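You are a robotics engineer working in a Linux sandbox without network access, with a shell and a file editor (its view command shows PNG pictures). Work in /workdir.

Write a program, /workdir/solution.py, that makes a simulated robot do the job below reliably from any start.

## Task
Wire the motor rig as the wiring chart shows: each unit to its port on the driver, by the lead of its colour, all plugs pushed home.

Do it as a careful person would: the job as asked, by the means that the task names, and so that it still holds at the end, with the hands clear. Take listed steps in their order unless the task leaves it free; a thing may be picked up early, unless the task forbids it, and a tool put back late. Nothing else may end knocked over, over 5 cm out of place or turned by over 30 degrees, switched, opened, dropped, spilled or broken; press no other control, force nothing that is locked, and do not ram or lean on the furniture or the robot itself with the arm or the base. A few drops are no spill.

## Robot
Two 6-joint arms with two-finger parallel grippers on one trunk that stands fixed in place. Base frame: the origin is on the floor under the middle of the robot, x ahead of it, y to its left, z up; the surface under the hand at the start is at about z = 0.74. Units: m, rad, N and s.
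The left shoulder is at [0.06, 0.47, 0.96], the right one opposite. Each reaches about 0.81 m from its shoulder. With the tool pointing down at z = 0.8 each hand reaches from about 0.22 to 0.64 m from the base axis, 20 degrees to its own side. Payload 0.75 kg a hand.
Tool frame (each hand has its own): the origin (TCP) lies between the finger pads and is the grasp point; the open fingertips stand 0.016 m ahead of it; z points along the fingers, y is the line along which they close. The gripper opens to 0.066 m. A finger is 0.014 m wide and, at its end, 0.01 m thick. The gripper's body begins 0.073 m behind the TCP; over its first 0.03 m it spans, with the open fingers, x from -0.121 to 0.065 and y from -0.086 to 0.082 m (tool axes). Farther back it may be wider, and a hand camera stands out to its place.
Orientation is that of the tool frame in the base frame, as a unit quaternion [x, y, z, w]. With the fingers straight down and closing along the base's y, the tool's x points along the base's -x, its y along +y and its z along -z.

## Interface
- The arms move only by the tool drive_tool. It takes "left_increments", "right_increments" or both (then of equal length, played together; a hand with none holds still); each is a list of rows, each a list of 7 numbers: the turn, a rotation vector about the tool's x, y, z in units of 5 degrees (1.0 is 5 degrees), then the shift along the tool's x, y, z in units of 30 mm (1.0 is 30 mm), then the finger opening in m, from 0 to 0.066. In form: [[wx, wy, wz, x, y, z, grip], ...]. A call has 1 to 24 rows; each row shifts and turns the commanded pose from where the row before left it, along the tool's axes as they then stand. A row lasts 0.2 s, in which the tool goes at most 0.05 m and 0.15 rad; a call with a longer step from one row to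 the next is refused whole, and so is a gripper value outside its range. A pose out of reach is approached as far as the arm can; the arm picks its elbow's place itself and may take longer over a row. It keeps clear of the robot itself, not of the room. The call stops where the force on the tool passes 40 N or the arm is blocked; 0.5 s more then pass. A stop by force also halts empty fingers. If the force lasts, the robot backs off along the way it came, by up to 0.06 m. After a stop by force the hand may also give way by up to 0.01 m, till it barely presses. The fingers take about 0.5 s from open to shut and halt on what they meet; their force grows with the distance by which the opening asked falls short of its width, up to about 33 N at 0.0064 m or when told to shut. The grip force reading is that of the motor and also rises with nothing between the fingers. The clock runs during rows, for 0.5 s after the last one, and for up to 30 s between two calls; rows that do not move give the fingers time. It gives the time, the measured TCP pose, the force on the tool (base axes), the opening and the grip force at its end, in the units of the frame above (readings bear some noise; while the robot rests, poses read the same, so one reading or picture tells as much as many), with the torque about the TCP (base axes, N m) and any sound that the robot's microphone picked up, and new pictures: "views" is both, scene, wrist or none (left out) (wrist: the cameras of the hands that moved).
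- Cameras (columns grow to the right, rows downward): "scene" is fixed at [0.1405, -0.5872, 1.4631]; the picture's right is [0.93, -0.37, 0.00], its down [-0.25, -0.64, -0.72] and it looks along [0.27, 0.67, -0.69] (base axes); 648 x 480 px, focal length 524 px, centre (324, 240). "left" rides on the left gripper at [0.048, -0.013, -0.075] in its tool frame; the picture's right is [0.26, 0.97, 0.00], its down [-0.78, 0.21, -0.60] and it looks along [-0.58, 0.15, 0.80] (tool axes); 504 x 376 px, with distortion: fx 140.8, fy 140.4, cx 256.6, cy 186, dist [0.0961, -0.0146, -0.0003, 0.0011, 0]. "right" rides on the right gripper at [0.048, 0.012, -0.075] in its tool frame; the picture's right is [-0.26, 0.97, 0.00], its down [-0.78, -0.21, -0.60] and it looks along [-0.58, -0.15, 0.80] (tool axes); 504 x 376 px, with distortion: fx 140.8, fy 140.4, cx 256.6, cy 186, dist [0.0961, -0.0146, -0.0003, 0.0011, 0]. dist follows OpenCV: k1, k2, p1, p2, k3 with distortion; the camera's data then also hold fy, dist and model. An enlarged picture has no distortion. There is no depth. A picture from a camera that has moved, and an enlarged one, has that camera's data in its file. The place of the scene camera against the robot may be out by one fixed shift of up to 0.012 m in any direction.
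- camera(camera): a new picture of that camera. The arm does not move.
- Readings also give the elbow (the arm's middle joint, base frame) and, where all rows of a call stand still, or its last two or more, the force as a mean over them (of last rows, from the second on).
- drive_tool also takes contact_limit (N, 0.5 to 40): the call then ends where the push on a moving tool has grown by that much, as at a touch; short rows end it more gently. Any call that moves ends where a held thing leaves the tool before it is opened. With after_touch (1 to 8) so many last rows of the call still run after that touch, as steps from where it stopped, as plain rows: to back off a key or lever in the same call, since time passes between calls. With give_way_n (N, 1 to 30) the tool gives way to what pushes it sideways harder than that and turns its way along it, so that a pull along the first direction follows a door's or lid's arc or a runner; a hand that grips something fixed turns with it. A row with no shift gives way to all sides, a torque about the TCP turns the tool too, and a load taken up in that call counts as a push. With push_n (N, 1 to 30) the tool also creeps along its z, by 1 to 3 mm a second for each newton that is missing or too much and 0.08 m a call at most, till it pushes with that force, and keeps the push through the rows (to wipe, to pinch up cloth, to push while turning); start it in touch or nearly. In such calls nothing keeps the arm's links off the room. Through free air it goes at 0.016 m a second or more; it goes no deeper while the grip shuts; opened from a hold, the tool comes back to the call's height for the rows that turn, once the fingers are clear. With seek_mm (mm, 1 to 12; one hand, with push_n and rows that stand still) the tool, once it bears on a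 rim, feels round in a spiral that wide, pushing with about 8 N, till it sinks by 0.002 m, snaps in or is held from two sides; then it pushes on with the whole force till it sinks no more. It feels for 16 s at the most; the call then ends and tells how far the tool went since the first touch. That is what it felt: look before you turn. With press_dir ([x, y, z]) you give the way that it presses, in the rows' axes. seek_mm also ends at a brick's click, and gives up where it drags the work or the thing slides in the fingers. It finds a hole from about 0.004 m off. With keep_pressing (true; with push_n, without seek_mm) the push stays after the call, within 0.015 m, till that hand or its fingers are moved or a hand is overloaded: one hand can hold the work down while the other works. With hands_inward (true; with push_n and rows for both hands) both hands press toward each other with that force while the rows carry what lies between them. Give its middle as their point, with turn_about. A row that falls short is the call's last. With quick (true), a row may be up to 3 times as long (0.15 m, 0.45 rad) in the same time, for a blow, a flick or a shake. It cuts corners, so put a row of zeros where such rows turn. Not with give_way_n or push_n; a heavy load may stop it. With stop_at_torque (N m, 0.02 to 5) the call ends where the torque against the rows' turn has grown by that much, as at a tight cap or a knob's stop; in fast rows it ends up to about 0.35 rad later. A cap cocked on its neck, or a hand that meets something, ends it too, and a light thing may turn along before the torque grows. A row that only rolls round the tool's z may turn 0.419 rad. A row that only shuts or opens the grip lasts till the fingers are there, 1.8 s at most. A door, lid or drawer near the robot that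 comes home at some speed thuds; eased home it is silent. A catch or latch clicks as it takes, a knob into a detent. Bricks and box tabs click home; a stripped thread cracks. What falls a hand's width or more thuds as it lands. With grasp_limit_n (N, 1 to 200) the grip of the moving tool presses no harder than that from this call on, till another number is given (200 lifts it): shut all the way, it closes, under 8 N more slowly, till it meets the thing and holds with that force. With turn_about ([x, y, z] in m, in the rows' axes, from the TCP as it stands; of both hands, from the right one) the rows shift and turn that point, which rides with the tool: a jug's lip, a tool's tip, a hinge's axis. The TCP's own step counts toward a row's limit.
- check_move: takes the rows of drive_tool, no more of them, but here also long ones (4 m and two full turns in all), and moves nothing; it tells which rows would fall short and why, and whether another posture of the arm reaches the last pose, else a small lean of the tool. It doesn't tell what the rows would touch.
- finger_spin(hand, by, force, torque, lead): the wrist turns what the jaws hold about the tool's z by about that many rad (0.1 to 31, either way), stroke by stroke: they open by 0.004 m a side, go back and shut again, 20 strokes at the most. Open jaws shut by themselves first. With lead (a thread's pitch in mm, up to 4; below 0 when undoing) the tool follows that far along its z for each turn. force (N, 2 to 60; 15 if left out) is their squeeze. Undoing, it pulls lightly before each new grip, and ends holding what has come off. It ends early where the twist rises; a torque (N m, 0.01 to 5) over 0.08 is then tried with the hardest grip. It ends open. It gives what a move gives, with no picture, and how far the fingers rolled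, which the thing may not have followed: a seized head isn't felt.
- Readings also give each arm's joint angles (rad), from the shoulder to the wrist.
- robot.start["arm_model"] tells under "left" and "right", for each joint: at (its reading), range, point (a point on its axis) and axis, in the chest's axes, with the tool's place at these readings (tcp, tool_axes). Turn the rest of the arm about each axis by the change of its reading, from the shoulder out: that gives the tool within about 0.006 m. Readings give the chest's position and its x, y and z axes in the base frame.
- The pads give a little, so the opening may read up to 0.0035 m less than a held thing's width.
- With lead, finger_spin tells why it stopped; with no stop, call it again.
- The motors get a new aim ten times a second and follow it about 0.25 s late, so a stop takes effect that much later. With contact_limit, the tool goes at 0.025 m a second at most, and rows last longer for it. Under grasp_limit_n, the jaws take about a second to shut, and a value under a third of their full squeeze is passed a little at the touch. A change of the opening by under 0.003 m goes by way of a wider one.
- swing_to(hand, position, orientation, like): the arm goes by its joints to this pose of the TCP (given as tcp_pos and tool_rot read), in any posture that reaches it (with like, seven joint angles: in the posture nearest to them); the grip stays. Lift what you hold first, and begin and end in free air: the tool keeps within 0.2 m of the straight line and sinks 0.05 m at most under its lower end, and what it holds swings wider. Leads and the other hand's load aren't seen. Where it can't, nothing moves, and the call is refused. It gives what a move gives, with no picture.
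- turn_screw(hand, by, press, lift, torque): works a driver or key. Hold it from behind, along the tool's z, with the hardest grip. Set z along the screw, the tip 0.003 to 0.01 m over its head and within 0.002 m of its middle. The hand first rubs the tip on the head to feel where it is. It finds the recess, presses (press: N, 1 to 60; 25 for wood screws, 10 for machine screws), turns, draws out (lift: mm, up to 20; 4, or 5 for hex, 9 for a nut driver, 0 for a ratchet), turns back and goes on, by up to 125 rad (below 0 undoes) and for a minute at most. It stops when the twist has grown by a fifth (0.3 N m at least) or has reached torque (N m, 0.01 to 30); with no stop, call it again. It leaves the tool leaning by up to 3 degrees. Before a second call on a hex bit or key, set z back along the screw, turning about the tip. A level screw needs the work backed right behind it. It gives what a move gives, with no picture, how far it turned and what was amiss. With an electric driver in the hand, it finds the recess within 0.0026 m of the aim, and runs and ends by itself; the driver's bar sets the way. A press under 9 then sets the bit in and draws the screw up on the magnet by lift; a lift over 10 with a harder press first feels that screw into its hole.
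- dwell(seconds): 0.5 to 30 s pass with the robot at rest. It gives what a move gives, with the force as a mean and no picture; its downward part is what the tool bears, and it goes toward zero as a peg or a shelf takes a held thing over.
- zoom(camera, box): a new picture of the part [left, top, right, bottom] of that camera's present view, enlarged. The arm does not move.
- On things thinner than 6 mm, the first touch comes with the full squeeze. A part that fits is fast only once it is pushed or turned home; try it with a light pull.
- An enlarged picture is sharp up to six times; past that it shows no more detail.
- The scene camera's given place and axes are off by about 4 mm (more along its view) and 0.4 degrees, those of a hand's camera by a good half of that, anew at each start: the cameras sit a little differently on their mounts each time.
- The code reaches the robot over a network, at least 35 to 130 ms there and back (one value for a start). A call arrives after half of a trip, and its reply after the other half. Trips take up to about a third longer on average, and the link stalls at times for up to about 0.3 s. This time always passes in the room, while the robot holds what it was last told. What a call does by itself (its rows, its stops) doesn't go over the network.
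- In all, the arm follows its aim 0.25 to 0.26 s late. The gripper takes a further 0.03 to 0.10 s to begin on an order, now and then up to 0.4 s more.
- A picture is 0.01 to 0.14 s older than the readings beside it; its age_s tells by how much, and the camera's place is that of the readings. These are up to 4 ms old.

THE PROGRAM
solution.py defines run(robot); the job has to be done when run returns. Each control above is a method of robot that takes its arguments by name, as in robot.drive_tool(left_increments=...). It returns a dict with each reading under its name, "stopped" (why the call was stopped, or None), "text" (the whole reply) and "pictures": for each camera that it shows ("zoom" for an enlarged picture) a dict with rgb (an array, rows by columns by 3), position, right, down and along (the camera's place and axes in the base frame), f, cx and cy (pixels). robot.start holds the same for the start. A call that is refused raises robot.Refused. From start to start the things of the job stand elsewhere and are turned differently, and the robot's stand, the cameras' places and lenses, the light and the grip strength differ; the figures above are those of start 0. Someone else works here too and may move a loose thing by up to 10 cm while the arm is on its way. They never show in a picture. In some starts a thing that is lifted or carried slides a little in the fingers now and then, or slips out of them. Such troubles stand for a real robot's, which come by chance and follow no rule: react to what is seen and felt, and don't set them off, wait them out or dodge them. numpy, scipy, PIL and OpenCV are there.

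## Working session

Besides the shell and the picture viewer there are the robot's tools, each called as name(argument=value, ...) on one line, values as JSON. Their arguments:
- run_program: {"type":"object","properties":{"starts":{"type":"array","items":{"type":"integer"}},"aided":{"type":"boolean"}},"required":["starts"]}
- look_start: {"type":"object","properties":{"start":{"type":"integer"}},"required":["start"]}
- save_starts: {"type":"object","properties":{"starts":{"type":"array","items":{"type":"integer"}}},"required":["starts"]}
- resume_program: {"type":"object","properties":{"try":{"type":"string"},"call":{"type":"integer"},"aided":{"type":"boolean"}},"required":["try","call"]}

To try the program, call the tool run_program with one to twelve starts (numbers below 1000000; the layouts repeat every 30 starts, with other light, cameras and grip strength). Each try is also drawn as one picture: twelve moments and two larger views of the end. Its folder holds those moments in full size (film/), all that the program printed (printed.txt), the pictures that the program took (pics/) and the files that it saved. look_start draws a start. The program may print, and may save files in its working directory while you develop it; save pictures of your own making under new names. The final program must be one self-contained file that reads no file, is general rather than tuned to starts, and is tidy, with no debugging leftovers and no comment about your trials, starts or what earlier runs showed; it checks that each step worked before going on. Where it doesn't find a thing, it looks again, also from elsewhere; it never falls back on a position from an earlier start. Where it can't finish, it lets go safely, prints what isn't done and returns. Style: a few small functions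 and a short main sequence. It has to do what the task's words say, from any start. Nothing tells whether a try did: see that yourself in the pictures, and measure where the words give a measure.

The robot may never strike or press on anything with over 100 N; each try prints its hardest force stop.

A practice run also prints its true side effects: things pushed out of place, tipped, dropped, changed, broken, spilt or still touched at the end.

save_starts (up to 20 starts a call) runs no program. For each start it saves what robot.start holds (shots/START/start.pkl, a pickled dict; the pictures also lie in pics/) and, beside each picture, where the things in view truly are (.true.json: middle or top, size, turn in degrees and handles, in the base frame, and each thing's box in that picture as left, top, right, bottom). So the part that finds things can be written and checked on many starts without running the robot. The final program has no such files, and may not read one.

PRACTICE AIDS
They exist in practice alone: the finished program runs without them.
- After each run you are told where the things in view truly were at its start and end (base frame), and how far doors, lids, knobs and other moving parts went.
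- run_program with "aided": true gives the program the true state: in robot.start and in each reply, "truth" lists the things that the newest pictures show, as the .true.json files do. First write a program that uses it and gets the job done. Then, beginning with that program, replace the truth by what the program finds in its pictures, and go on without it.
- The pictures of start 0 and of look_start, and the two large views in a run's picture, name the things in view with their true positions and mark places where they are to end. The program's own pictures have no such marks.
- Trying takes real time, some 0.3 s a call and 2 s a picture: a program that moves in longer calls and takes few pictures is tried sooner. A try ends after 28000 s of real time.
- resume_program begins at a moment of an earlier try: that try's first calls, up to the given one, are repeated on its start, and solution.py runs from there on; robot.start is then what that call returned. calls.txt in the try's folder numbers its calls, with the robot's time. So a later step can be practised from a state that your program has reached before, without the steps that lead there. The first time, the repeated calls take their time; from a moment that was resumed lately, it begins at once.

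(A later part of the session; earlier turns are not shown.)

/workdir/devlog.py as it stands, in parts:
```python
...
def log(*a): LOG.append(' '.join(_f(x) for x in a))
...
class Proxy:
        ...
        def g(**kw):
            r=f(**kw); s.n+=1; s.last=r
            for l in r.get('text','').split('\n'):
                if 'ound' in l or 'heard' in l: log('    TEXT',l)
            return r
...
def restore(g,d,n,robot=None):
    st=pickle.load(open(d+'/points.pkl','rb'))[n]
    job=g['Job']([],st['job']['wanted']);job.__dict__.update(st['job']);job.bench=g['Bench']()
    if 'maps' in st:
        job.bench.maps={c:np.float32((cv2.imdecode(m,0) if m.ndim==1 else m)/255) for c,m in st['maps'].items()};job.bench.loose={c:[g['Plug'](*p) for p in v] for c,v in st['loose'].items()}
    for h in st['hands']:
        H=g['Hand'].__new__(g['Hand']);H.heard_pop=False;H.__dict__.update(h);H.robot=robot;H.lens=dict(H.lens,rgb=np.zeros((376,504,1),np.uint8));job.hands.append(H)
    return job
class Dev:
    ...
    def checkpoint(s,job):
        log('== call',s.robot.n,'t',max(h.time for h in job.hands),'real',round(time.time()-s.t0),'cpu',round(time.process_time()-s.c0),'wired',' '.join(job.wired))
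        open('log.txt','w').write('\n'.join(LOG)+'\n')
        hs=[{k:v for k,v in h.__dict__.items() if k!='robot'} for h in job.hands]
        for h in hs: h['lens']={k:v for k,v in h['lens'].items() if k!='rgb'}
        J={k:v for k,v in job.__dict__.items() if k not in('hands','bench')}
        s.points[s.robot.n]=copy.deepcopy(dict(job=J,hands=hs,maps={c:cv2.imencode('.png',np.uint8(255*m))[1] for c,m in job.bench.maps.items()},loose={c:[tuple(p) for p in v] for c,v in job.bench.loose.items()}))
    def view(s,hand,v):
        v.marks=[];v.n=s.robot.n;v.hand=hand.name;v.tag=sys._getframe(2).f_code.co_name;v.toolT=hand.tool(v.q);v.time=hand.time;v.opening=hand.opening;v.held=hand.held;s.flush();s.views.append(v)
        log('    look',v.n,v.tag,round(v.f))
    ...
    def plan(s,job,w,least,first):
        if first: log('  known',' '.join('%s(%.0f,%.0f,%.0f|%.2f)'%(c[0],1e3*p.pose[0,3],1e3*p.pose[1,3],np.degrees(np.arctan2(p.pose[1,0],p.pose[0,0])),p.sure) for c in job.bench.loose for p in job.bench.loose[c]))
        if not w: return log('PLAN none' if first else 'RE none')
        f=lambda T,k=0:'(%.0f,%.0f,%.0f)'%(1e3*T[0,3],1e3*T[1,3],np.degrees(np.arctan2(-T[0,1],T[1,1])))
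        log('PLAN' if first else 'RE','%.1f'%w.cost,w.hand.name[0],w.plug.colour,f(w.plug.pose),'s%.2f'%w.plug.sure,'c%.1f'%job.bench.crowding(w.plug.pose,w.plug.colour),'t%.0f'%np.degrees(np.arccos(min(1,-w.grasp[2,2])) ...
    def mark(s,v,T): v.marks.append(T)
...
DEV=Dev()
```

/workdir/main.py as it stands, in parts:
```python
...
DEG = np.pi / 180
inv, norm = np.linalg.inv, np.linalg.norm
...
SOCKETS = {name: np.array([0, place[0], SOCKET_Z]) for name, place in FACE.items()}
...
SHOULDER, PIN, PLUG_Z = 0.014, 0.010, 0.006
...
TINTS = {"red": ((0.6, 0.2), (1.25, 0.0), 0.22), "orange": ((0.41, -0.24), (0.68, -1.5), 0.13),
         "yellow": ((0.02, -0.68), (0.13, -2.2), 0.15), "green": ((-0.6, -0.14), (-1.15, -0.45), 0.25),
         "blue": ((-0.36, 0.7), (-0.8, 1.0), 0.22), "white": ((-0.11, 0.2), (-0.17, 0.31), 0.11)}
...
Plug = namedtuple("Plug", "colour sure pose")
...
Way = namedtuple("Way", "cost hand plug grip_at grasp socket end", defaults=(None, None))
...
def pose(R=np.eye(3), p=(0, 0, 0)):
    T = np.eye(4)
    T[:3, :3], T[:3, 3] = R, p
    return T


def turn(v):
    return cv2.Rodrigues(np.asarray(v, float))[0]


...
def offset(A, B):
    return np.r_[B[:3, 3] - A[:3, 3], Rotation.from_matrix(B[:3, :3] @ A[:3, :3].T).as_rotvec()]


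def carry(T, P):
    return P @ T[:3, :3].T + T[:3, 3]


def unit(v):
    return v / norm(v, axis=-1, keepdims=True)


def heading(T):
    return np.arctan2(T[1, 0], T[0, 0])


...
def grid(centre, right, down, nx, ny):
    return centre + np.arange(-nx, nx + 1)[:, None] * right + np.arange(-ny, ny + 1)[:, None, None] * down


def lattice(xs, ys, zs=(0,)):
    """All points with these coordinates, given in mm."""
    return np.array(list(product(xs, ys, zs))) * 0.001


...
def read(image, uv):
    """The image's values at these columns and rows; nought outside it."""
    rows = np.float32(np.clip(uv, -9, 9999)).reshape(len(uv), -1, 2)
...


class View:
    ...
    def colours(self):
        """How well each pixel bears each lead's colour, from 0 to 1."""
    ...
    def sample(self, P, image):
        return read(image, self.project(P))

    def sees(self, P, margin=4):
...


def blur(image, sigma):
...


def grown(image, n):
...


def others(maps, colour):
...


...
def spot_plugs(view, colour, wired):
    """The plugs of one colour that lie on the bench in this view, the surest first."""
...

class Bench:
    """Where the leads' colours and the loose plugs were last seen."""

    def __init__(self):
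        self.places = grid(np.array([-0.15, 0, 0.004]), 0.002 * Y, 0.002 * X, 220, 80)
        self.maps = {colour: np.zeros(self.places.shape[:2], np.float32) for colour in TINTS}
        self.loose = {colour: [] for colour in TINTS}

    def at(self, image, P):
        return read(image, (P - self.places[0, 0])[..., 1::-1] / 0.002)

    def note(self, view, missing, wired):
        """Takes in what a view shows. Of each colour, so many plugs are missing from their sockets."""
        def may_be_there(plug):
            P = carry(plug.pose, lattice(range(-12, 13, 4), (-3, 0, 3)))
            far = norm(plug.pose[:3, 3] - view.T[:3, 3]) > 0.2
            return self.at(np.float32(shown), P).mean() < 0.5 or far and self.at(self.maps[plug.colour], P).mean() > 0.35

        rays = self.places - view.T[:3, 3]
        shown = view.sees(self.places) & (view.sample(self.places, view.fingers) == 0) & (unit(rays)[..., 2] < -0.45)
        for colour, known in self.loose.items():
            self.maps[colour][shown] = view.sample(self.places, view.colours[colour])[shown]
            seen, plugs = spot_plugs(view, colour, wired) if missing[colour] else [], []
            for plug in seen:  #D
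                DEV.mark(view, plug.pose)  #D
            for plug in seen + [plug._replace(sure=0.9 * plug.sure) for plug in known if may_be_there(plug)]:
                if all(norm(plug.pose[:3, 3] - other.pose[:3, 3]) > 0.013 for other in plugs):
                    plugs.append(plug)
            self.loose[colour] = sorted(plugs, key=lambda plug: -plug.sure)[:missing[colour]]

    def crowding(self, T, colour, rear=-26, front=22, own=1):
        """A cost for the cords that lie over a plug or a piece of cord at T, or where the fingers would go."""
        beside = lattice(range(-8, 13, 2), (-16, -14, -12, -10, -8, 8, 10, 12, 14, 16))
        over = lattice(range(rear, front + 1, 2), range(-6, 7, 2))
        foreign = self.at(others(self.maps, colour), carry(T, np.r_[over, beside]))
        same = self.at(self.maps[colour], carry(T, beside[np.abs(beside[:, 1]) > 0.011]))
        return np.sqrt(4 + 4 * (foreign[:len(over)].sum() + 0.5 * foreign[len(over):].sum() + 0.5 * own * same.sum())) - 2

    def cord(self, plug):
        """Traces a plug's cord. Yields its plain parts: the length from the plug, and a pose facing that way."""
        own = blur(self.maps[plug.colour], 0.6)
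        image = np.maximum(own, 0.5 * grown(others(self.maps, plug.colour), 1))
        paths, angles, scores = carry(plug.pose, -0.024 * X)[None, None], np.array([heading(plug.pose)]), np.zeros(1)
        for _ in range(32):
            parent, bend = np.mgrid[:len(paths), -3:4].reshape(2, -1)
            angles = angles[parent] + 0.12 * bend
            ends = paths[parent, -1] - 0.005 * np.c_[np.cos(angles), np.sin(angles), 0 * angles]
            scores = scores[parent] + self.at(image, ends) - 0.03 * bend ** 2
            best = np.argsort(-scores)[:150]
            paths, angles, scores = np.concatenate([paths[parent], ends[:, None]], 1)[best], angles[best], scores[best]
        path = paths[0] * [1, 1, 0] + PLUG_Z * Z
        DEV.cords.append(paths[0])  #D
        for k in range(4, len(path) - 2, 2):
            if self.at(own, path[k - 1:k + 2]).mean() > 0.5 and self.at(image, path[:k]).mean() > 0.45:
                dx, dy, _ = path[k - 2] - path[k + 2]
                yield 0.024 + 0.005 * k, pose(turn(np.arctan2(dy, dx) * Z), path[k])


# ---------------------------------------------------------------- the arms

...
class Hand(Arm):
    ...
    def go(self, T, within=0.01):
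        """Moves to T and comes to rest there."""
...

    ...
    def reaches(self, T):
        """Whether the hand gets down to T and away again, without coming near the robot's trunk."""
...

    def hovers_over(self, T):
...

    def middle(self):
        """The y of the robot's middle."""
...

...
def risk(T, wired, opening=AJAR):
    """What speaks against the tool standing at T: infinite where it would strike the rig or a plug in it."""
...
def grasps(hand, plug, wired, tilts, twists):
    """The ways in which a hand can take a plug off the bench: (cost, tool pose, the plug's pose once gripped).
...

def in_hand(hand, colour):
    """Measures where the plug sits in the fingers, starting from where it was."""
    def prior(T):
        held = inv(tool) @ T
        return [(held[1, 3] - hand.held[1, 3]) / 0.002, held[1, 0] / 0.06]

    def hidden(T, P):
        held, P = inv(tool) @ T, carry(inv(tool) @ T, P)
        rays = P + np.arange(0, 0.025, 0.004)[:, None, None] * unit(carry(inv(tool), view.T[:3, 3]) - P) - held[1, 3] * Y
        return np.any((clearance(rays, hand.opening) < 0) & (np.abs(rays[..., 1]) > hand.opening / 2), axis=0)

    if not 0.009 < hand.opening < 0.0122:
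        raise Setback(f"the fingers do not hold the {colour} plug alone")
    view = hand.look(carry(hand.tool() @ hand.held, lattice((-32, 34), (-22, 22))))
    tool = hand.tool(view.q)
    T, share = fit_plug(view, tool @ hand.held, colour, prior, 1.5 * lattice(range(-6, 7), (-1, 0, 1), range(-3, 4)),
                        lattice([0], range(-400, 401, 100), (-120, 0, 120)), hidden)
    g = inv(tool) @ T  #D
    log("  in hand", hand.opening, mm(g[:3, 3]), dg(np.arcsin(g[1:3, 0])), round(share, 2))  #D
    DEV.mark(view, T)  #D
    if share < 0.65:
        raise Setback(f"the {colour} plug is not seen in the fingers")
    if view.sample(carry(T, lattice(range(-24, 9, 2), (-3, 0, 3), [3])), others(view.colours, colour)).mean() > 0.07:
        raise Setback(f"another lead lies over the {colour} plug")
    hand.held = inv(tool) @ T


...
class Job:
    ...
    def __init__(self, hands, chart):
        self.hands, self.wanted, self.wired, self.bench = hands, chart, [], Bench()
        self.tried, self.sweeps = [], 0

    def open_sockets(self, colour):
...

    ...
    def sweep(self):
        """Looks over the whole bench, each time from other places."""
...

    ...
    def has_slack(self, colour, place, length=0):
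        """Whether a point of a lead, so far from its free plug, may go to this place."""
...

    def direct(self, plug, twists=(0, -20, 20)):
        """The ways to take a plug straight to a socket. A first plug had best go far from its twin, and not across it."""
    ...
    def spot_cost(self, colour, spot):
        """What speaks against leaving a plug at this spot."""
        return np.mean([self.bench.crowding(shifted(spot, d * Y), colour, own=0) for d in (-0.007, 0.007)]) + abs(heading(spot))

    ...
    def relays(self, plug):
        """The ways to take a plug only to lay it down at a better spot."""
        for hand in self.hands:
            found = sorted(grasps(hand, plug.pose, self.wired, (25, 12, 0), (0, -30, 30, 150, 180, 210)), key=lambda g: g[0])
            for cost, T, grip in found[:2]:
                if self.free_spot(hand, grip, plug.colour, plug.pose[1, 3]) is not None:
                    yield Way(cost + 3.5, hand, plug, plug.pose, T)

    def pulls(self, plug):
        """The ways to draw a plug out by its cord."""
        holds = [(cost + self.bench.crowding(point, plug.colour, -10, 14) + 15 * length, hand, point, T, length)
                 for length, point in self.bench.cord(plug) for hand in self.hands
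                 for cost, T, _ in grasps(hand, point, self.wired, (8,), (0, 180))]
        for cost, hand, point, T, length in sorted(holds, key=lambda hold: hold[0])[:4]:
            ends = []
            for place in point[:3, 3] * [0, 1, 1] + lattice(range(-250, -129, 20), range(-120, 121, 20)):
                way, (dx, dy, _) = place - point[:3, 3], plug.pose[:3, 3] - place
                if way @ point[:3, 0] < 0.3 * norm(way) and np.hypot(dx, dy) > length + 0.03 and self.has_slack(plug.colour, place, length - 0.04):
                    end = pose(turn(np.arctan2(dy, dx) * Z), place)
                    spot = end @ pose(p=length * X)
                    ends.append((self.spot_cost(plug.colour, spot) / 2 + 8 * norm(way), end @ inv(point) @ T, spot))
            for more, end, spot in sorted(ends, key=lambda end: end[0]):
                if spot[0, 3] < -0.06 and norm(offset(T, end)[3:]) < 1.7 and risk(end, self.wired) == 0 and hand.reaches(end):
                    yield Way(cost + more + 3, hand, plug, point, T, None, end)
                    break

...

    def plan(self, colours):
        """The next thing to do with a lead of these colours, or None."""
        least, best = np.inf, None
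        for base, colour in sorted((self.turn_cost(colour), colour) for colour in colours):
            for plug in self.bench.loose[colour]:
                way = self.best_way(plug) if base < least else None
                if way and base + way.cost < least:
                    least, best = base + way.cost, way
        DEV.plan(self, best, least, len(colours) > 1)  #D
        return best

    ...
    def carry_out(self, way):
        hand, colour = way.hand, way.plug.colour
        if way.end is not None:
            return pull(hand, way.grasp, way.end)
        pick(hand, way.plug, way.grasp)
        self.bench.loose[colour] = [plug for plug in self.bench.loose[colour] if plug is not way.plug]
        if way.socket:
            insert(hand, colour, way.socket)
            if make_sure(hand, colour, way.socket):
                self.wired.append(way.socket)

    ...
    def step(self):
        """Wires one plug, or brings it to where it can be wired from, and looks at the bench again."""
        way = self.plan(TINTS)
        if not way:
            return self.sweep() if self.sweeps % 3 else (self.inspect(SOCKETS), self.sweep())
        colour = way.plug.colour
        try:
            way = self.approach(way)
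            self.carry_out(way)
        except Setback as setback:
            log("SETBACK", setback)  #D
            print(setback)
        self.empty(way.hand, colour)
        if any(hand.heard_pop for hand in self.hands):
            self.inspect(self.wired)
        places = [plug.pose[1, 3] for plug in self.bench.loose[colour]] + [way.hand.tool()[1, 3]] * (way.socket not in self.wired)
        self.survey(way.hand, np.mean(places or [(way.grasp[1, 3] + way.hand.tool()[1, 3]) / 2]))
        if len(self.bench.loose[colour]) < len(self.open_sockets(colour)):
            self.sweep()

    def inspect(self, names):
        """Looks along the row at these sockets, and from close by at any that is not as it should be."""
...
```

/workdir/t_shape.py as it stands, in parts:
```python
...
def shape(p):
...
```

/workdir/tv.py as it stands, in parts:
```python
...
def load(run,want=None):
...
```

```bash
cd /workdir && python3 - <<'E'
s=open('main.py').read()
a=s.index("class Bench:");b=s.index("# ---------------------------------------------------------------- the arms")
s=s[:a]+'''class Bench:
    """Where the leads' colours and the loose plugs were last seen."""
    places = grid(np.array([-0.15, 0, 0.004]), 0.002 * Y, 0.002 * X, 220, 80)
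    beside = lattice(range(-8, 13, 2), (-16, -14, -12, -10, -8, 8, 10, 12, 14, 16))  # where the fingers go
    over = lattice(range(-26, 25, 2), range(-6, 7, 2))

    def __init__(self):
        self.own = {colour: np.zeros(self.places.shape[:2], np.float32) for colour in TINTS}
        self.foreign, self.loose = dict(self.own), {colour: [] for colour in TINTS}

    def at(self, image, P):
        return read(image, (P - self.places[0, 0])[..., 1::-1] / 0.002)

    def note(self, view, missing, wired):
        """Takes in what a view shows. Of each colour, so many plugs are missing from their sockets."""
        def may_be_there(plug):
            plain = self.at(np.float32(shown), carry(plug.pose, 1.3 * self.over)).min() == 1
            body = carry(plug.pose, lattice(range(-12, 13, 2), (-2, 0, 2)))
            coloured = self.at(self.own[plug.colour], body).mean() > 0.3
            return coloured and not (plain and norm(plug.pose[:3, 3] - view.T[:3, 3]) < 0.18)

        rays = unit(self.places - view.T[:3, 3])
        shown = view.sees(self.places) & (view.sample(self.places, view.fingers) == 0) & (rays[..., 2] < -0.45)
        for colour, known in self.loose.items():
            self.own[colour][shown] = view.sample(self.places, view.colours[colour])[shown]
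            seen, plugs = spot_plugs(view, colour, wired) if missing[colour] else [], []
            for plug in seen:  #D
                DEV.mark(view, plug.pose)  #D
            kept = [plug._replace(sure=0.97 * plug.sure) for plug in known if may_be_there(plug)]
            for plug in sorted(seen + kept, key=lambda plug: -plug.sure - 0.3 * any(plug is other for other in seen)):
                if all(norm(plug.pose[:3, 3] - other.pose[:3, 3]) > 0.013 for other in plugs):
                    plugs.append(plug)
            self.loose[colour] = plugs[:missing[colour]]
        self.foreign = {colour: others(self.own, colour) for colour in TINTS}

    def crowding(self, T, colour, reach=0.03, own=True):
        """A cost for the cords that lie over a plug or a piece of cord at T, or where the fingers would go."""
        over, beside = carry(T, self.over[np.abs(self.over[:, 0]) < reach]), carry(T, self.beside)
        length = self.at(self.foreign[colour], over).sum() + self.at(self.foreign[colour], beside).sum() / 2
        if own:
            length += self.at(self.own[colour], beside) @ (np.abs(self.beside[:, 1]) > 0.011) / 2
        return 2 * np.sqrt(1 + length) - 2

    def trace(self, plug):
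        """Follows a plug's cord. Yields its plain parts: the length from the plug, and a pose facing that way."""
        own = blur(self.own[plug.colour], 0.6)
        image = np.maximum(own, 0.45 * grown(self.foreign[plug.colour], 1))
        paths, angles, scores = carry(plug.pose, -0.024 * X)[None, None], np.array([heading(plug.pose)]), np.zeros(1)
        for _ in range(30):
            parent, bend = np.repeat(np.arange(len(paths)), 9), np.resize([-6, -4, -2, -1, 0, 1, 2, 4, 6], 9 * len(paths))
            angles = angles[parent] + 0.12 * bend
            ends = paths[parent, -1] - 0.005 * np.c_[np.cos(angles), np.sin(angles), 0 * angles]
            scores = scores[parent] + self.at(image, ends) - 0.04 * np.abs(bend) ** 1.5
            best = np.argsort(-scores)[:400]
            paths, angles, scores = np.concatenate([paths[parent], ends[:, None]], 1)[best], angles[best], scores[best]
        path = paths[0] * [1, 1, 0] + PLUG_Z * Z
        DEV.cords.append(paths[0])  #D
        for k in range(4, len(path) - 2, 2):
            if self.at(own, path[k - 1:k + 2]).mean() > 0.5 and self.at(image, path[:k]).mean() > 0.45:
                dx, dy, _ = path[k - 2] - path[k + 2]
                yield 0.024 + 0.005 * k, pose(turn(np.arctan2(dy, dx) * Z), path[k])

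    def pieces(self, plug):
        """Yields, as trace does, any straight pieces of a plug's cord that are far enough out to lie on the bench."""
        C = self.places[(self.own[plug.colour] > 0.6) & (self.places[..., 0] < -0.07)] + 0.002 * Z
        turns = np.array([turn(a * Z) for a in np.arange(0, 180, 12) * DEG])
        while len(C):
            P = C[:, None, None] + lattice(range(-10, 11, 2), [0]) @ turns.swapaxes(1, 2)
            score = self.at(blur(self.own[plug.colour], 0.8), P).mean(2)
            k, a = np.unravel_index(score.argmax(), score.shape)
            if score[k, a] < 0.5:
                break
            way = plug.pose[:3, 3] - C[k]
            yield norm(way), pose(turns[a] @ turn(np.pi * (turns[a, :, 0] @ way < 0) * Z), C[k])
            C = C[norm(C - C[k], axis=1) > 0.015]


'''+s[b:]
a=s.index("    def pulls(self, plug):");b=s.index("    def plan(self, colours):")
s=s[:a]+'''    def pulls(self, plug, cord, again):
        """The ways to draw a plug out by one of these pieces of its cord."""
        holds = [(cost + self.bench.crowding(point, plug.colour, 0.013) + 15 * length, hand, point, T, length)
                 for length, point in cord for hand in self.hands
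                 for cost, T, _ in grasps(hand, point, self.wired, (8,), (0, 180))]
        for cost, hand, point, T, length in sorted(holds, key=lambda hold: hold[0] + again(hold[1], hold[3]))[:4]:
            ends = []
            for place in point[:3, 3] * [0, 1, 1] + lattice(range(-250, -129, 20), range(-120, 121, 20)):
                way, (dx, dy, _) = place - point[:3, 3], plug.pose[:3, 3] - place
                drawn = way @ point[:3, 0] < 0.3 * norm(way) and np.hypot(dx, dy) > length + 0.035
                if drawn and self.has_slack(plug.colour, place, length - 0.07):
                    end = pose(turn(np.arctan2(dy, dx) * Z), place)
                    spot = end @ pose(p=length * X)
                    more = self.spot_cost(plug.colour, spot) / 2 + 8 * norm(way) + 100 * max(spot[0, 3] + 0.09, 0)
                    ends.append((more, end @ inv(point) @ T))
            for more, end in sorted(ends, key=lambda end: end[0]):
                if norm(offset(T, end)[3:]) < 1.7 and risk(end, self.wired) == 0 and hand.reaches(end):
                    yield Way(cost + more + 3, hand, plug, point, T, None, end)
                    break

    def best_way(self, plug):
        """The cheapest thing to do with a plug, or None."""
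        def again(hand, T):
            """A grip that was tried before counts as dearer, one that the hand is ready for as cheaper."""
            gaps = [offset(T, old) for old in self.tried]
            return sum(2.5 + 2 * (norm(gap[3:]) < 0.08) for gap in gaps if norm(gap[:3]) < 0.015) - 2 * hand.hovers_over(T)

        crowding, ways = self.bench.crowding(plug.pose, plug.colour) + 10 * max(0.5 - plug.sure, 0), []
        kinds = [(crowding, self.direct(plug)), (crowding + 3.5, self.relays(plug)),
                 (3, self.pulls(plug, self.bench.trace(plug), again)), (9, self.pulls(plug, self.bench.pieces(plug), again))]
        for least, kind in sorted(kinds if plug.sure else kinds[3:], key=lambda kind: kind[0]):
            if all(way.cost > least + 1 for way in ways):
                ways += [way._replace(cost=least + way.cost + again(way.hand, way.grasp)) for way in kind]
        return min(ways, key=lambda way: way.cost, default=None)

    def plugs(self, colour):
        """The loose plugs of a colour. One that many sweeps have not shown is taken to be hidden by the rig's face."""
        if self.bench.loose[colour] or self.idle < 3 or not self.open_sockets(colour):
            return self.bench.loose[colour]
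        across = np.average(Bench.places[..., 1], weights=self.bench.own[colour] + 1e-9)
        return [Plug(colour, 0, pose(p=[-0.02, across, PLUG_Z]))]

'''+s[b:]
s=s.replace("yield Way(cost + more + 3, hand","yield Way(cost + more, hand").replace("yield Way(cost + 3.5, hand, plug, plug.pose, T)","yield Way(cost, hand, plug, plug.pose, T)")
s=s.replace("            for plug in self.bench.loose[colour]:\n                way = self.best_way","            for plug in self.plugs(colour):\n                way = self.best_way")
s=s.replace("colour, own=0) for d","colour, own=False) for d")
s=s.replace("        self.tried, self.sweeps = [], 0\n","        self.tried, self.sweeps, self.idle = [], 0, 0\n")
s=s.replace('''        if not way:
            return self.sweep() if self.sweeps % 3 else (self.inspect(SOCKETS), self.sweep())
''','''        if not way:
            self.idle += 1
            if self.idle % 4 == 2:
                self.inspect(SOCKETS)
            return self.sweep()
''')
s=s.replace('''        hand, colour = way.hand, way.plug.colour
        if way.end''','''        hand, colour, self.idle = way.hand, way.plug.colour, 0
        if way.end''')
s=s.replace('''def in_hand(hand, colour):
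    """Measures where the plug sits in the fingers, starting from where it was."""''','''def in_hand(hand, colour, bare=8):
    """Measures where the plug sits in the fingers, starting from where it was. No other lead may lie across it,
    up to so many mm before its middle."""''')
s=s.replace("if view.sample(carry(T, lattice(range(-24, 9, 2), (-3, 0, 3), [3])), others(view.colours, colour)).mean() > 0.07:","""strays = others({c: image for c, image in view.colours.items() if c != "white" or bare < 12}, colour)
    if view.sample(carry(T, lattice(range(-24, bare + 1, 2), (-3, 0, 3), [3])), strays).sum() > 3.5:""")
open('main.py','w').write(s)
s=open('devlog.py').read()
s=s.replace("job.bench.maps.items()","job.bench.own.items()").replace("job.bench.maps={","job.bench.own={").replace("    for h in st['hands']:\n        H=","        job.bench.foreign={c:g['others'](job.bench.own,c) for c in job.bench.own}\n    for h in st['hands']:\n        H=")
open('devlog.py','w').write(s)
s=open('t_pl.py').read().replace("bench.maps","bench.own");open('t_pl.py','w').write(s)
E
cat > t1.py <<'E'
from tv import *
from main import *
R=[]
for r in [f'016_start{s}' for s in range(6)]+['017_start12']:
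    L=open(f'runs/{r}/log.txt').read().split('\n');col={};c=None
    for l in L:
        if l.startswith('PLAN') and 'none' not in l: c=l.split()[3]
        if l.startswith('    look') : col[int(l.split()[1])]=c
    for v in load(r,lambda d:d['tag']=='in_hand').values():
        if not v.marks or v.toolT[0,3]<-0.055: continue
        T=v.marks[0];c=col[v.n]
        P=carry(T,lattice(range(10,21,2),(-3,0,3),[3]))
        R.append((round(float(v.sample(P,others(v.colours,c)).sum()),1),r[-2:],v.n,c,max(TINTS,key=lambda k:(k!=c)*v.sample(P,v.colours[k]).sum())))
R.sort();print(len(R),R[-25:])
E
python3 t1.py
```

```text
169 [(1.3, 't2', 124, 'orange', 'white'), (1.3, 't3', 380, 'orange', 'white'), (1.3, 't4', 42, 'green', 'white'), (1.3, 't5', 276, 'green', 'white'), (1.4, '12', 391, 'red', 'yellow'), (1.4, '12', 394, 'red', 'yellow'), (1.5, 't3', 139, 'blue', 'white'), (1.7, 't3', 311, 'green', 'white'), (1.8, 't2', 44, 'yellow', 'white'), (1.8, 't2', 246, 'green', 'white'), (2.3, 't3', 204, 'yellow', 'white'), (2.5, '12', 43, 'yellow', 'white'), (2.5, 't0', 112, 'red', 'orange'), (2.5, 't0', 385, 'blue', 'white'), (2.6, 't2', 205, 'red', 'orange'), (2.9, 't1', 43, 'yellow', 'white'), (3.0, '12', 332, 'red', 'orange'), (3.6, 't0', 242, 'yellow', 'white'), (3.6, 't1', 237, 'red', 'orange'), (3.8, 't5', 430, 'orange', 'white'), (4.1, 't5', 108, 'red', 'orange'), (4.2, 't4', 372, 'blue', 'white'), (4.3, 't5', 242, 'yellow', 'white'), (10.7, 't1', 145, 'blue', 'yellow'), (13.9, 't5', 516, 'blue', 'red')]
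```

```bash
cd /workdir && wc -l main.py && sed -n 1,420p main.py
```

```text
1346 main.py
"""Wires the motor rig: each unit to its port on the driver, by the lead that the chart names.

All places are in the rig's frame: the origin is on the bench under the middle of the rig's face,
X runs into the face, Y to the left and Z up. Each hand finds the rig with its own camera and goes
on correcting the model of its arm by the sockets and labels that it sees.
"""
from collections import namedtuple
from contextlib import suppress
from functools import cached_property, lru_cache
from itertools import islice, product

import cv2
import numpy as np
from scipy.spatial.transform import Rotation
from devlog import log, mm, dg, desc, DEV  #D

X, Y, Z = np.eye(3)
DEG = np.pi / 180
inv, norm = np.linalg.inv, np.linalg.norm

# The rig's build. For each socket: its y, then its label's y, width and height.
FACE = {
    "BATTERY": (0.31, 0.3093, 0.0496, 0.0082), "BASE": (0.24, 0.2394, 0.0420, 0.0110),
    "ELBOW": (0.17, 0.1702, 0.0494, 0.0100), "1": (0.10, 0.1000, 0.0040, 0.0130),
    "2": (0.06, 0.0602, 0.0090, 0.0130), "3": (0.02, 0.0203, 0.0090, 0.0130),
    "4": (-0.02, -0.0204, 0.0096, 0.0130), "5": (-0.06, -0.0597, 0.0090, 0.0130),
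    "6": (-0.10, -0.0998, 0.0090, 0.0130), "WRIST": (-0.17, -0.1703, 0.0496, 0.0106),
    "GRIP": (-0.24, -0.2402, 0.0420, 0.0116), "LAMP": (-0.31, -0.3107, 0.0420, 0.0102),
}
PLATE_Z, SOCKET_Z, LABEL_Z, TOP_Z = 0.012, 0.044, 0.0619, 0.072
DRIVER_WORD = np.array([0.029, 0.041, TOP_Z])
SOCKETS = {name: np.array([0, place[0], SOCKET_Z]) for name, place in FACE.items()}
PX = 0.0004  # a pixel's size where the rig's face is drawn flat

# A plug's frame lies in the middle of its body, with x towards the pin. Profiles are (x, radius).
BODY = [(-0.014, 0.0054), (-0.0135, 0.00585), (0.0135, 0.00585), (0.014, 0.0054)]
RELIEF = [(-0.024, 0.0026), (-0.014, 0.0038)]
SHOULDER, PIN, PLUG_Z = 0.014, 0.010, 0.006
TIP = (SHOULDER + PIN) * X
SLACK = 0.27  # how far from one plug the other may be carried
# log(red / green) and log(blue / green) against the bench's wood: at the palest, at the deepest, and the leeway
TINTS = {"red": ((0.6, 0.2), (1.25, 0.0), 0.22), "orange": ((0.41, -0.24), (0.68, -1.5), 0.13),
         "yellow": ((0.02, -0.68), (0.13, -2.2), 0.15), "green": ((-0.6, -0.14), (-1.15, -0.45), 0.25),
         "blue": ((-0.36, 0.7), (-0.8, 1.0), 0.22), "white": ((-0.11, 0.2), (-0.17, 0.31), 0.11)}

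JOINTS = [0, 1, 3, 4, 5, 6]  # the readings that are real joints
STIFFNESS = np.array([200, 300, 300, 60, 150, 20])  # N m / rad
# how far a joint's aim must be ahead to move it backward and forward, rad
FRICTION = np.array([[-3, -25, -8, -3, -3, -3], [3, 13, 7, 3, 3, 3]]) * 1e-3
AJAR, WIDE = 0.021, 0.066  # the fingers' opening beside a plug, and at the most
HOVER = 0.062  # from how far back the hand looks at what it is going to grip


Plug = namedtuple("Plug", "colour sure pose")
# A hand grips a plug or its cord at a pose, to wire it to a socket, to pull it to an end pose, or else to lay it aside.
Way = namedtuple("Way", "cost hand plug grip_at grasp socket end", defaults=(None, None))


class Setback(Exception):
    """A step did not work; the main loop looks again and plans anew."""


# ---------------------------------------------------------------- geometry

def pose(R=np.eye(3), p=(0, 0, 0)):
    T = np.eye(4)
    T[:3, :3], T[:3, 3] = R, p
    return T


def turn(v):
    return cv2.Rodrigues(np.asarray(v, float))[0]


def nudge(T, d):
    return pose(turn(d[3:]) @ T[:3, :3], T[:3, 3] + d[:3])


def shifted(T, d):
    return pose(T[:3, :3], T[:3, 3] + d)


def backed(T, distance):
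    """The tool's pose drawn back along the fingers."""
    return shifted(T, -distance * T[:3, 2])


def offset(A, B):
    return np.r_[B[:3, 3] - A[:3, 3], Rotation.from_matrix(B[:3, :3] @ A[:3, :3].T).as_rotvec()]


def carry(T, P):
    return P @ T[:3, :3].T + T[:3, 3]


def unit(v):
    return v / norm(v, axis=-1, keepdims=True)


def heading(T):
    return np.arctan2(T[1, 0], T[0, 0])


def leaning(tilt, yaw=0.0):
    """The tool's orientation with the fingers tilted forward from straight down."""
    return turn(yaw * Z) @ turn((np.pi - tilt) * Y)


def grid(centre, right, down, nx, ny):
    return centre + np.arange(-nx, nx + 1)[:, None] * right + np.arange(-ny, ny + 1)[:, None, None] * down


def lattice(xs, ys, zs=(0,)):
    """All points with these coordinates, given in mm."""
    return np.array(list(product(xs, ys, zs))) * 0.001


# ---------------------------------------------------------------- pictures

def camera_pose(pic):
    axes = np.c_[pic["right"], pic["down"], pic["along"]]
    return pose(Rotation.from_matrix(axes).as_matrix(), pic["position"])


def read(image, uv):
    """The image's values at these columns and rows; nought outside it."""
    rows = np.float32(np.clip(uv, -9, 9999)).reshape(len(uv), -1, 2)
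    return cv2.remap(image, rows, None, cv2.INTER_LINEAR).reshape(uv.shape[:-1] + image.shape[2:])


class View:
    """An enlarged picture from a hand's camera, with the joint angles q and the camera's pose T."""

    def __init__(self, pic, hand, q):
        self.rgb, self.f, self.centre = pic["rgb"], pic["f"], np.array([pic["cx"], pic["cy"]]) - 0.5
        self.q, self.T, self.wood = q, hand.eye(q), hand.wood
        self.fingers = np.zeros(self.rgb.shape[:2], np.float32)
        for side in (1, -1):
            corners = np.r_[lattice((-8, 8), (0, 4), [17]), lattice((-19, 19), (0, 38), [-43])] + hand.opening / 2 * Y
            uv = self.project(carry(hand.tool(q), corners * [1, side, 1]))
            cv2.fillConvexPoly(self.fingers, cv2.convexHull(np.int32(uv)), 1)

    @cached_property
    def colours(self):
        """How well each pixel bears each lead's colour, from 0 to 1."""
        light = np.float32((blur(self.rgb, 0.7) + 6) / self.wood)
        tint, maps = np.log(light[..., ::2] / light[..., 1:2]), {}
        for colour, (pale, deep, leeway) in TINTS.items():
            way = np.subtract(deep, pale)
            depth = np.clip((tint - pale) @ way / (way @ way), 0, 1)
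            miss = norm(tint - pale - depth[..., None] * way, axis=-1) / (leeway * (1 + 0.5 * depth))
            maps[colour] = np.float32(np.clip(2.5 - 2 * miss, 0, 1))
        maps["white"] *= np.clip(5 * light[..., 1] - 2.5, 0, 1) * (1 - grown(maps["blue"], 2))  # blue on wood blurs to white
        return maps

    def project(self, P):
        Q = (P - self.T[:3, 3]) @ self.T[:3, :3]
        return Q[..., :2] / np.maximum(Q[..., 2:], 1e-4) * self.f + self.centre

    def sample(self, P, image):
        return read(image, self.project(P))

    def sees(self, P, margin=4):
        uv = self.project(P)
        return np.all((uv > margin) & (uv < np.array(self.rgb.shape[1::-1]) - margin), axis=-1)


def blur(image, sigma):
    return cv2.GaussianBlur(np.float32(image), (0, 0), sigma)


def grown(image, n):
    return cv2.dilate(image, np.ones((2 * n + 1, 2 * n + 1)))


def others(maps, colour):
    return np.max([image for c, image in maps.items() if c != colour], axis=0)


@lru_cache(None)
def lettering(text, w, h, pad):
    """A word drawn w by h pixels large, in the middle of a margin."""
    im = np.zeros((200, 160 * len(text)), np.uint8)
    cv2.putText(im, text, (20, 160), cv2.FONT_HERSHEY_SIMPLEX, 5, 255, 22)
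    x, y, a, b = cv2.boundingRect(im)
    nx, ny = (2 * round(s / 2 + pad) + 1 for s in (w, h))
    sx, sy = 4 * w / a, 4 * h / b
    M = np.array([[sx, 0, 2 * nx - 0.5 - sx * (x + a / 2 - 0.5)], [0, sy, 2 * ny - 0.5 - sy * (y + b / 2 - 0.5)]])
    return np.float32(cv2.resize(cv2.warpAffine(im, M, (4 * nx, 4 * ny)), (nx, ny), interpolation=cv2.INTER_AREA))


def likeness(patch, mark, floor):
    """Normalised correlation that gives little for a patch flatter than floor."""
    mark, patch = np.float32(mark - mark.mean()), patch - patch.mean()
    mean, square = (cv2.matchTemplate(a, np.ones_like(mark), cv2.TM_CCORR) / mark.size for a in (patch, patch ** 2))
    spread = np.sqrt(np.maximum(square - mean ** 2, 0) + floor ** 2)
    return cv2.matchTemplate(patch, mark, cv2.TM_CCORR) / (mark.size * mark.std() * spread)


def summit(a, b, c):
    """Where the parabola through three neighbours peaks, from the middle one."""
    return np.clip(0.5 * (a - c) / np.minimum(a - 2 * b + c, -1e-9), -1, 1)


def peak(score):
    """The highest score and its column and row, from the map's middle."""
    j, i = np.unravel_index(np.argmax(score), score.shape)
    di, dj = (summit(*line[k - 1:k + 2]) if 0 < k < len(line) - 1 else 0 for line, k in ((score[j], i), (score[:, i], j)))
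    return score[j, i], i + di - score.shape[1] // 2, j + dj - score.shape[0] // 2


# ---------------------------------------------------------------- seeing the rig

def face_marks():
    """What is to be seen on the rig's face: kind, place and looks."""
    r = np.hypot(*np.mgrid[-15:16, -15:16]) * PX
    ring = np.exp(-((r - 0.0037) / 0.0004) ** 2)
    edge = np.repeat(np.sign(np.arange(-6.0, 7))[:, None], 31, 1)
    for name, (y, label_y, w, h) in FACE.items():
        yield "socket", SOCKETS[name], ring if name.isdigit() else ring - 0.45 * (r < 0.0034)
        if name != "1":  # a bare stroke is no sure mark
            yield "label", np.array([0, label_y, LABEL_Z]), lettering(name, w / PX, h / PX, 5)
        for dy in (-0.011, 0.011):
            yield "edge", np.array([0, y + dy, PLATE_Z]), edge


def mark_scores(view, n):
    """For each mark in view, how well it fits within n pixels of where it is expected."""
    red, _, blue = cv2.split(np.float32(view.rgb) + 8)
    for kind, P, mark in face_marks():
        h, w = np.array(mark.shape) // 2
        if not view.sees(grid(P, w * PX * Y, h * PX * Z, 1, 1)).all():
            continue
        grain = 0.001 / norm(view.project(P + 0.001 * np.array([Y, Z])) - view.project(P), axis=1).min()
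        if grain > (0.0011 if kind == "socket" else 0.0025):
            continue
        area = grid(P, -PX * Y, -PX * Z, w + n, h + n)
        mark = blur(mark, np.hypot(0.8, 0.6 * grain / PX))
        score = likeness(blur(view.sample(area, red), 0.8), mark, 1.5 if kind == "socket" else 3)
        if kind == "edge":  # the plate's upper edge, not its lower one, leads from grey to brown
            score *= likeness(blur(view.sample(area, np.log(red / blue)), 0.8), mark, 0.03) > 0.5
        yield kind, P, grain, score


def match_marks(view, reach):
    """The marks that agree on one shift: (kind, place, ray in the camera's axes, weights for y and z)."""
    n = int(reach / PX)
    maps, found = list(mark_scores(view, n)), []
    votes = np.zeros((2 * n + 1, 2 * n + 1))
    for kind, _, _, score in maps:
        votes += np.maximum(cv2.dilate(score, np.ones((7, 7))) - 0.5, 0) * (0.3 if kind == "edge" else 1)
    _, i0, j0 = peak(blur(votes, 2))
    down, across = np.mgrid[-n:n + 1, -n:n + 1]
    for kind, P, grain, score in maps:
        least, doubt = {"socket": (0.65, 0.25), "label": (0.75, 0.5), "edge": (0.85, 1.0)}[kind]
        score = score - 15 * np.maximum(np.hypot(down - j0, (across - i0) * (kind != "edge")) * PX - 0.002, 0)
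        best, i, j = peak(score[:, n:n + 1] if kind == "edge" else score)
        if best > least and max(abs(i), abs(j)) < n - 0.5:
            ray = (P - i * PX * Y - j * PX * Z - view.T[:3, 3]) @ view.T[:3, :3]
            found.append((kind, P, ray, np.array([kind != "edge", 1]) / (doubt * (grain + PX))))
    return found


def find_driver(view):
    """Searches for the word on the driver's top. Gives its score and the rig's pose that it implies."""
    grey, word = np.float32(view.rgb[..., 1]), blur(lettering("DRIVER", 111, 21, 6), 1.5)
    eye, best = view.T[:3, 3], (0, np.eye(4))
    for yaw, scale in product(np.arange(-14, 15, 2) * DEG, np.arange(0.8, 1.25, 0.04)):
        R, middle = turn(yaw * Z), eye + scale * (DRIVER_WORD - eye)
        P = grid(middle, -0.001 * R[:, 1], -0.001 * R[:, 0], 250, 120)
        score, i, j = peak(likeness(blur(view.sample(P, grey), 1), word, 8))
        if score > best[0]:
            best = score, pose(R, middle - R @ (DRIVER_WORD + [0.001 * j, 0.001 * i, 0]))
    return best


# ---------------------------------------------------------------- seeing plugs

def bench_colour(view):
    """The wood's red, green and blue in a view of the bench."""
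    P = grid(np.array([-0.13, view.T[1, 3], 0]), 0.004 * X, 0.004 * Y, 30, 60)
    pixels = view.sample(P, blur(view.rgb, 1) + 6)[view.sees(P)]
    pixels = pixels[pixels[:, 1] > 0.5 * np.percentile(pixels[:, 1], 80)]
    return np.median(pixels / pixels[:, 1:2], 0) * np.median(pixels[:, 1])


def colour_channels(view, colour):
    """Images in which this colour outshines bench, fingers and rig. White takes two: it is brighter
    than the fingers and bluer than the bench."""
    light = blur((view.rgb + 6.0) / view.wood, np.clip(view.f / 500, 0.7, 1.3))
    if colour == "white":
        return [np.log(light[..., 2]), 2.5 * np.log(light[..., 2] / light[..., 0])]
    mix = np.exp(np.insert(np.average(TINTS[colour][:2], 0, (2, 1)), 1, 0))
    return [light @ np.float32(mix - mix.mean())]


def fall(images, inner, outer):
    """How much the images darken from the inner to the outer pixels."""
    inner, outer = (np.clip(uv, 0, np.array(images[0].shape[::-1]) - 1) for uv in (inner, outer))
    return norm([np.maximum(read(image, inner) - read(image, outer), 0) for image in images], axis=0)


def outline(view, T, profile, count):
    """Points of a turned shape that lie on its outline in the picture, their normals, and the outline."""
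    a = np.arange(48) * np.pi / 24
    P = np.vstack([np.c_[np.full(48, x), r * np.cos(a), r * np.sin(a)] for x, r in profile])
    uv = np.float32(view.project(carry(T, P)))
    hull = cv2.convexHull(uv, returnPoints=False).ravel()
    loop = np.r_[hull, hull[0]]
    edges = np.diff(uv[loop], axis=0)
    ends = np.r_[0, np.cumsum(norm(edges, axis=1))]
    at = (np.arange(count) + 0.5) * ends[-1] / count
    k = np.searchsorted(ends, at) - 1
    part = ((at - ends[k]) / (ends[k + 1] - ends[k]))[:, None]
    return P[loop[k]] * (1 - part) + P[loop[k + 1]] * part, unit(edges[k][:, ::-1] * [1, -1]), uv[hull]


def coloured_outline(view, T, grain):
    """The outline of a plug's coloured part: its body, less the black relief where that is in front."""
    P, N, body = outline(view, T, BODY, 70)
    if (view.T[:3, 3] - T[:3, 3]) @ T[:3, 0] > -SHOULDER:
        return P, N
    P2, N2, relief = outline(view, T, RELIEF, 36)

    def depth_in(hull, points):
        return np.array([cv2.pointPolygonTest(hull, uv, True) for uv in view.project(carry(T, points)).tolist()]) * grain

    keep, keep2 = depth_in(relief, P) < -0.0006, depth_in(body, P2) > 0.0008
    return np.r_[P[keep], P2[keep2]], np.r_[N[keep], -N2[keep2]]


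def falling_edges(images, uv, normals, reach):
    """Where the images fall most steeply along each normal, and how plain that edge is."""
    pace = max(0.5, reach / 16)
    steps = np.arange(-int(reach / pace) - 3, int(reach / pace) + 4) * pace
    places = uv[:, None] + steps[:, None] * normals[:, None]
    slope = fall(images, places[:, :-2], places[:, 2:])
    k = np.argmax((slope * (1 - 0.6 * (steps[1:-1] / steps[-1]) ** 2))[:, 1:-1], axis=1) + 1
    a, b, c = (slope[np.arange(len(k)), k + d] for d in (-1, 0, 1))
    shift = steps[k + 1] + pace * summit(a, b, c)
    return uv + shift[:, None] * normals, np.clip(b / (0.4 * np.percentile(b, 70) + 1e-9), 0, 1) ** 2


def search_plug(view, images, T, shifts, swings, grain):
    """Yields poses among these shifts and swings (along and about the plug's axes), plainest outline first."""
    P, N = coloured_outline(view, T, grain)
    turns = Rotation.from_rotvec(swings).as_matrix()
    P = carry(T, (P @ turns.swapaxes(1, 2) + shifts[:, None, None]).reshape(-1, len(P), 3))
    uv, width = view.project(P), max(0.0008 / grain, 1.2) * N
    edges = fall(images, uv - width, uv + width)
    score = (edges / (edges + 0.3 * np.percentile(edges, 95) + 1e-9)).mean(1)
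    while True:
        k = score.argmax()
        yield T @ pose(turns[k % len(turns)], shifts[k // len(turns)])
        score[norm(uv[:, ::4] - uv[k, ::4], axis=2).max(1) * grain < 0.0015] = 0


def pull_plug(view, images, T, prior, hidden, grain):
    """Pulls a plug's outline onto the picture's edges. Gives the pose and the share of the outline that fits."""
    def moved(T, d):
        return T @ pose(turn([0, d[3], d[4]]), d[:3])

    def misses(T):
        return np.r_[((view.project(carry(T, P)) - uv) * N).sum(1) * grain / sigma, prior(T)]

    sigma = 0.00015 + 0.5 * grain
    for reach in (0.0015, 0.001, 0.0006):
        P, N = coloured_outline(view, T, grain)
        uv, plain = falling_edges(images, view.project(carry(T, P)), N, reach / grain)
        weight = ~hidden(T, P) if hidden else np.ones(len(P))
        plain *= view.sees(carry(T, P), 2) * weight
        for k in (2, 4, 6):
            miss = misses(T)
            J = np.array([misses(moved(T, 1e-6 * e)) - miss for e in np.eye(5)]).T / 1e-6
            trust = np.ones(len(miss))
            trust[:len(P)] = plain / (1 + (miss[:len(P)] / max(1, reach / k / sigma)) ** 2)
            H = J.T @ (J * trust[:, None]) + np.diag([2e5, 2e5, 2e5, 30, 30])
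            T = moved(T, -np.linalg.solve(H, J.T @ (trust * miss)))
    return T, np.sum((np.abs(misses(T)[:len(P)]) < 1.5) * (plain > 0.15)) / (weight.sum() + 1)


def fit_plug(view, T, colour, prior, shifts, swings, hidden=None):
    """The pose near T at which a plug fits the picture best, and the share of its outline that fits."""
    images, grain = colour_channels(view, colour), norm(T[:3, 3] - view.T[:3, 3]) / view.f
    best = T, 0.0
    for start in islice(search_plug(view, images, T, shifts, swings, grain), 4 if hidden else 1):
        best = max(best, pull_plug(view, images, start, prior, hidden, grain), key=lambda fit: fit[1])
        if best[1] > 0.9:
            break
    return best


def lying(T):
    """How far a plug's pose is from lying on the bench, on its whole length or on one end."""
    return [(T[2, 3] - PLUG_Z - SHOULDER * abs(T[2, 0])) / 0.0004, np.arcsinh(T[2, 0] / 0.02)]


def plug_scores(view, C, turns, own, covered, dark):
    """How much each place in C, at each turn, looks like a plug: a coloured body, a black relief, a cord."""
    axes = turns[:, :, 0]
    sides = unit(np.cross(axes, (C - view.T[:3, 3])[:, None]))

    def at(image, xs, ys):
        x, y, _ = lattice(xs, ys).T[..., None]
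        return view.sample(C[:, None, None] + x * axes[:, None] + y * sides[:, :, None], image)

    body, hidden = (at(image, (-9, -4, 1, 6, 11), (-4.2, -1.5, 1.5, 4.2)).mean(2) for image in (own, covered))
    around = 0.7 * at(own, (-10, -3, 3, 10), (-9, 9)).mean(2) + 0.3 * at(own, [21], (-3, 0, 3)).mean(2)
    relief = at(dark, (-17, -20, -23), (-1, 1)).max(2) * (1 - at(own, [-21], (-1, 1)).mean(2) / 2)
    cord = at(own + 0.6 * covered, [-31], (-3, -1.5, 0, 1.5, 3)).max(2)
    return np.clip(body / 0.6, 0, 1) * body / (1.01 - hidden) * (1 - around) * (0.4 + 0.4 * relief + 0.2 * cord)


def spot_plugs(view, colour, wired):
    """The plugs of one colour that lie on the bench in this view, the surest first."""
    def hidden(T, P):
        return view.sample(carry(T, P), grown(covered, 1)) > 0.5

    known = view.fingers.copy()
    for name in wired:
```

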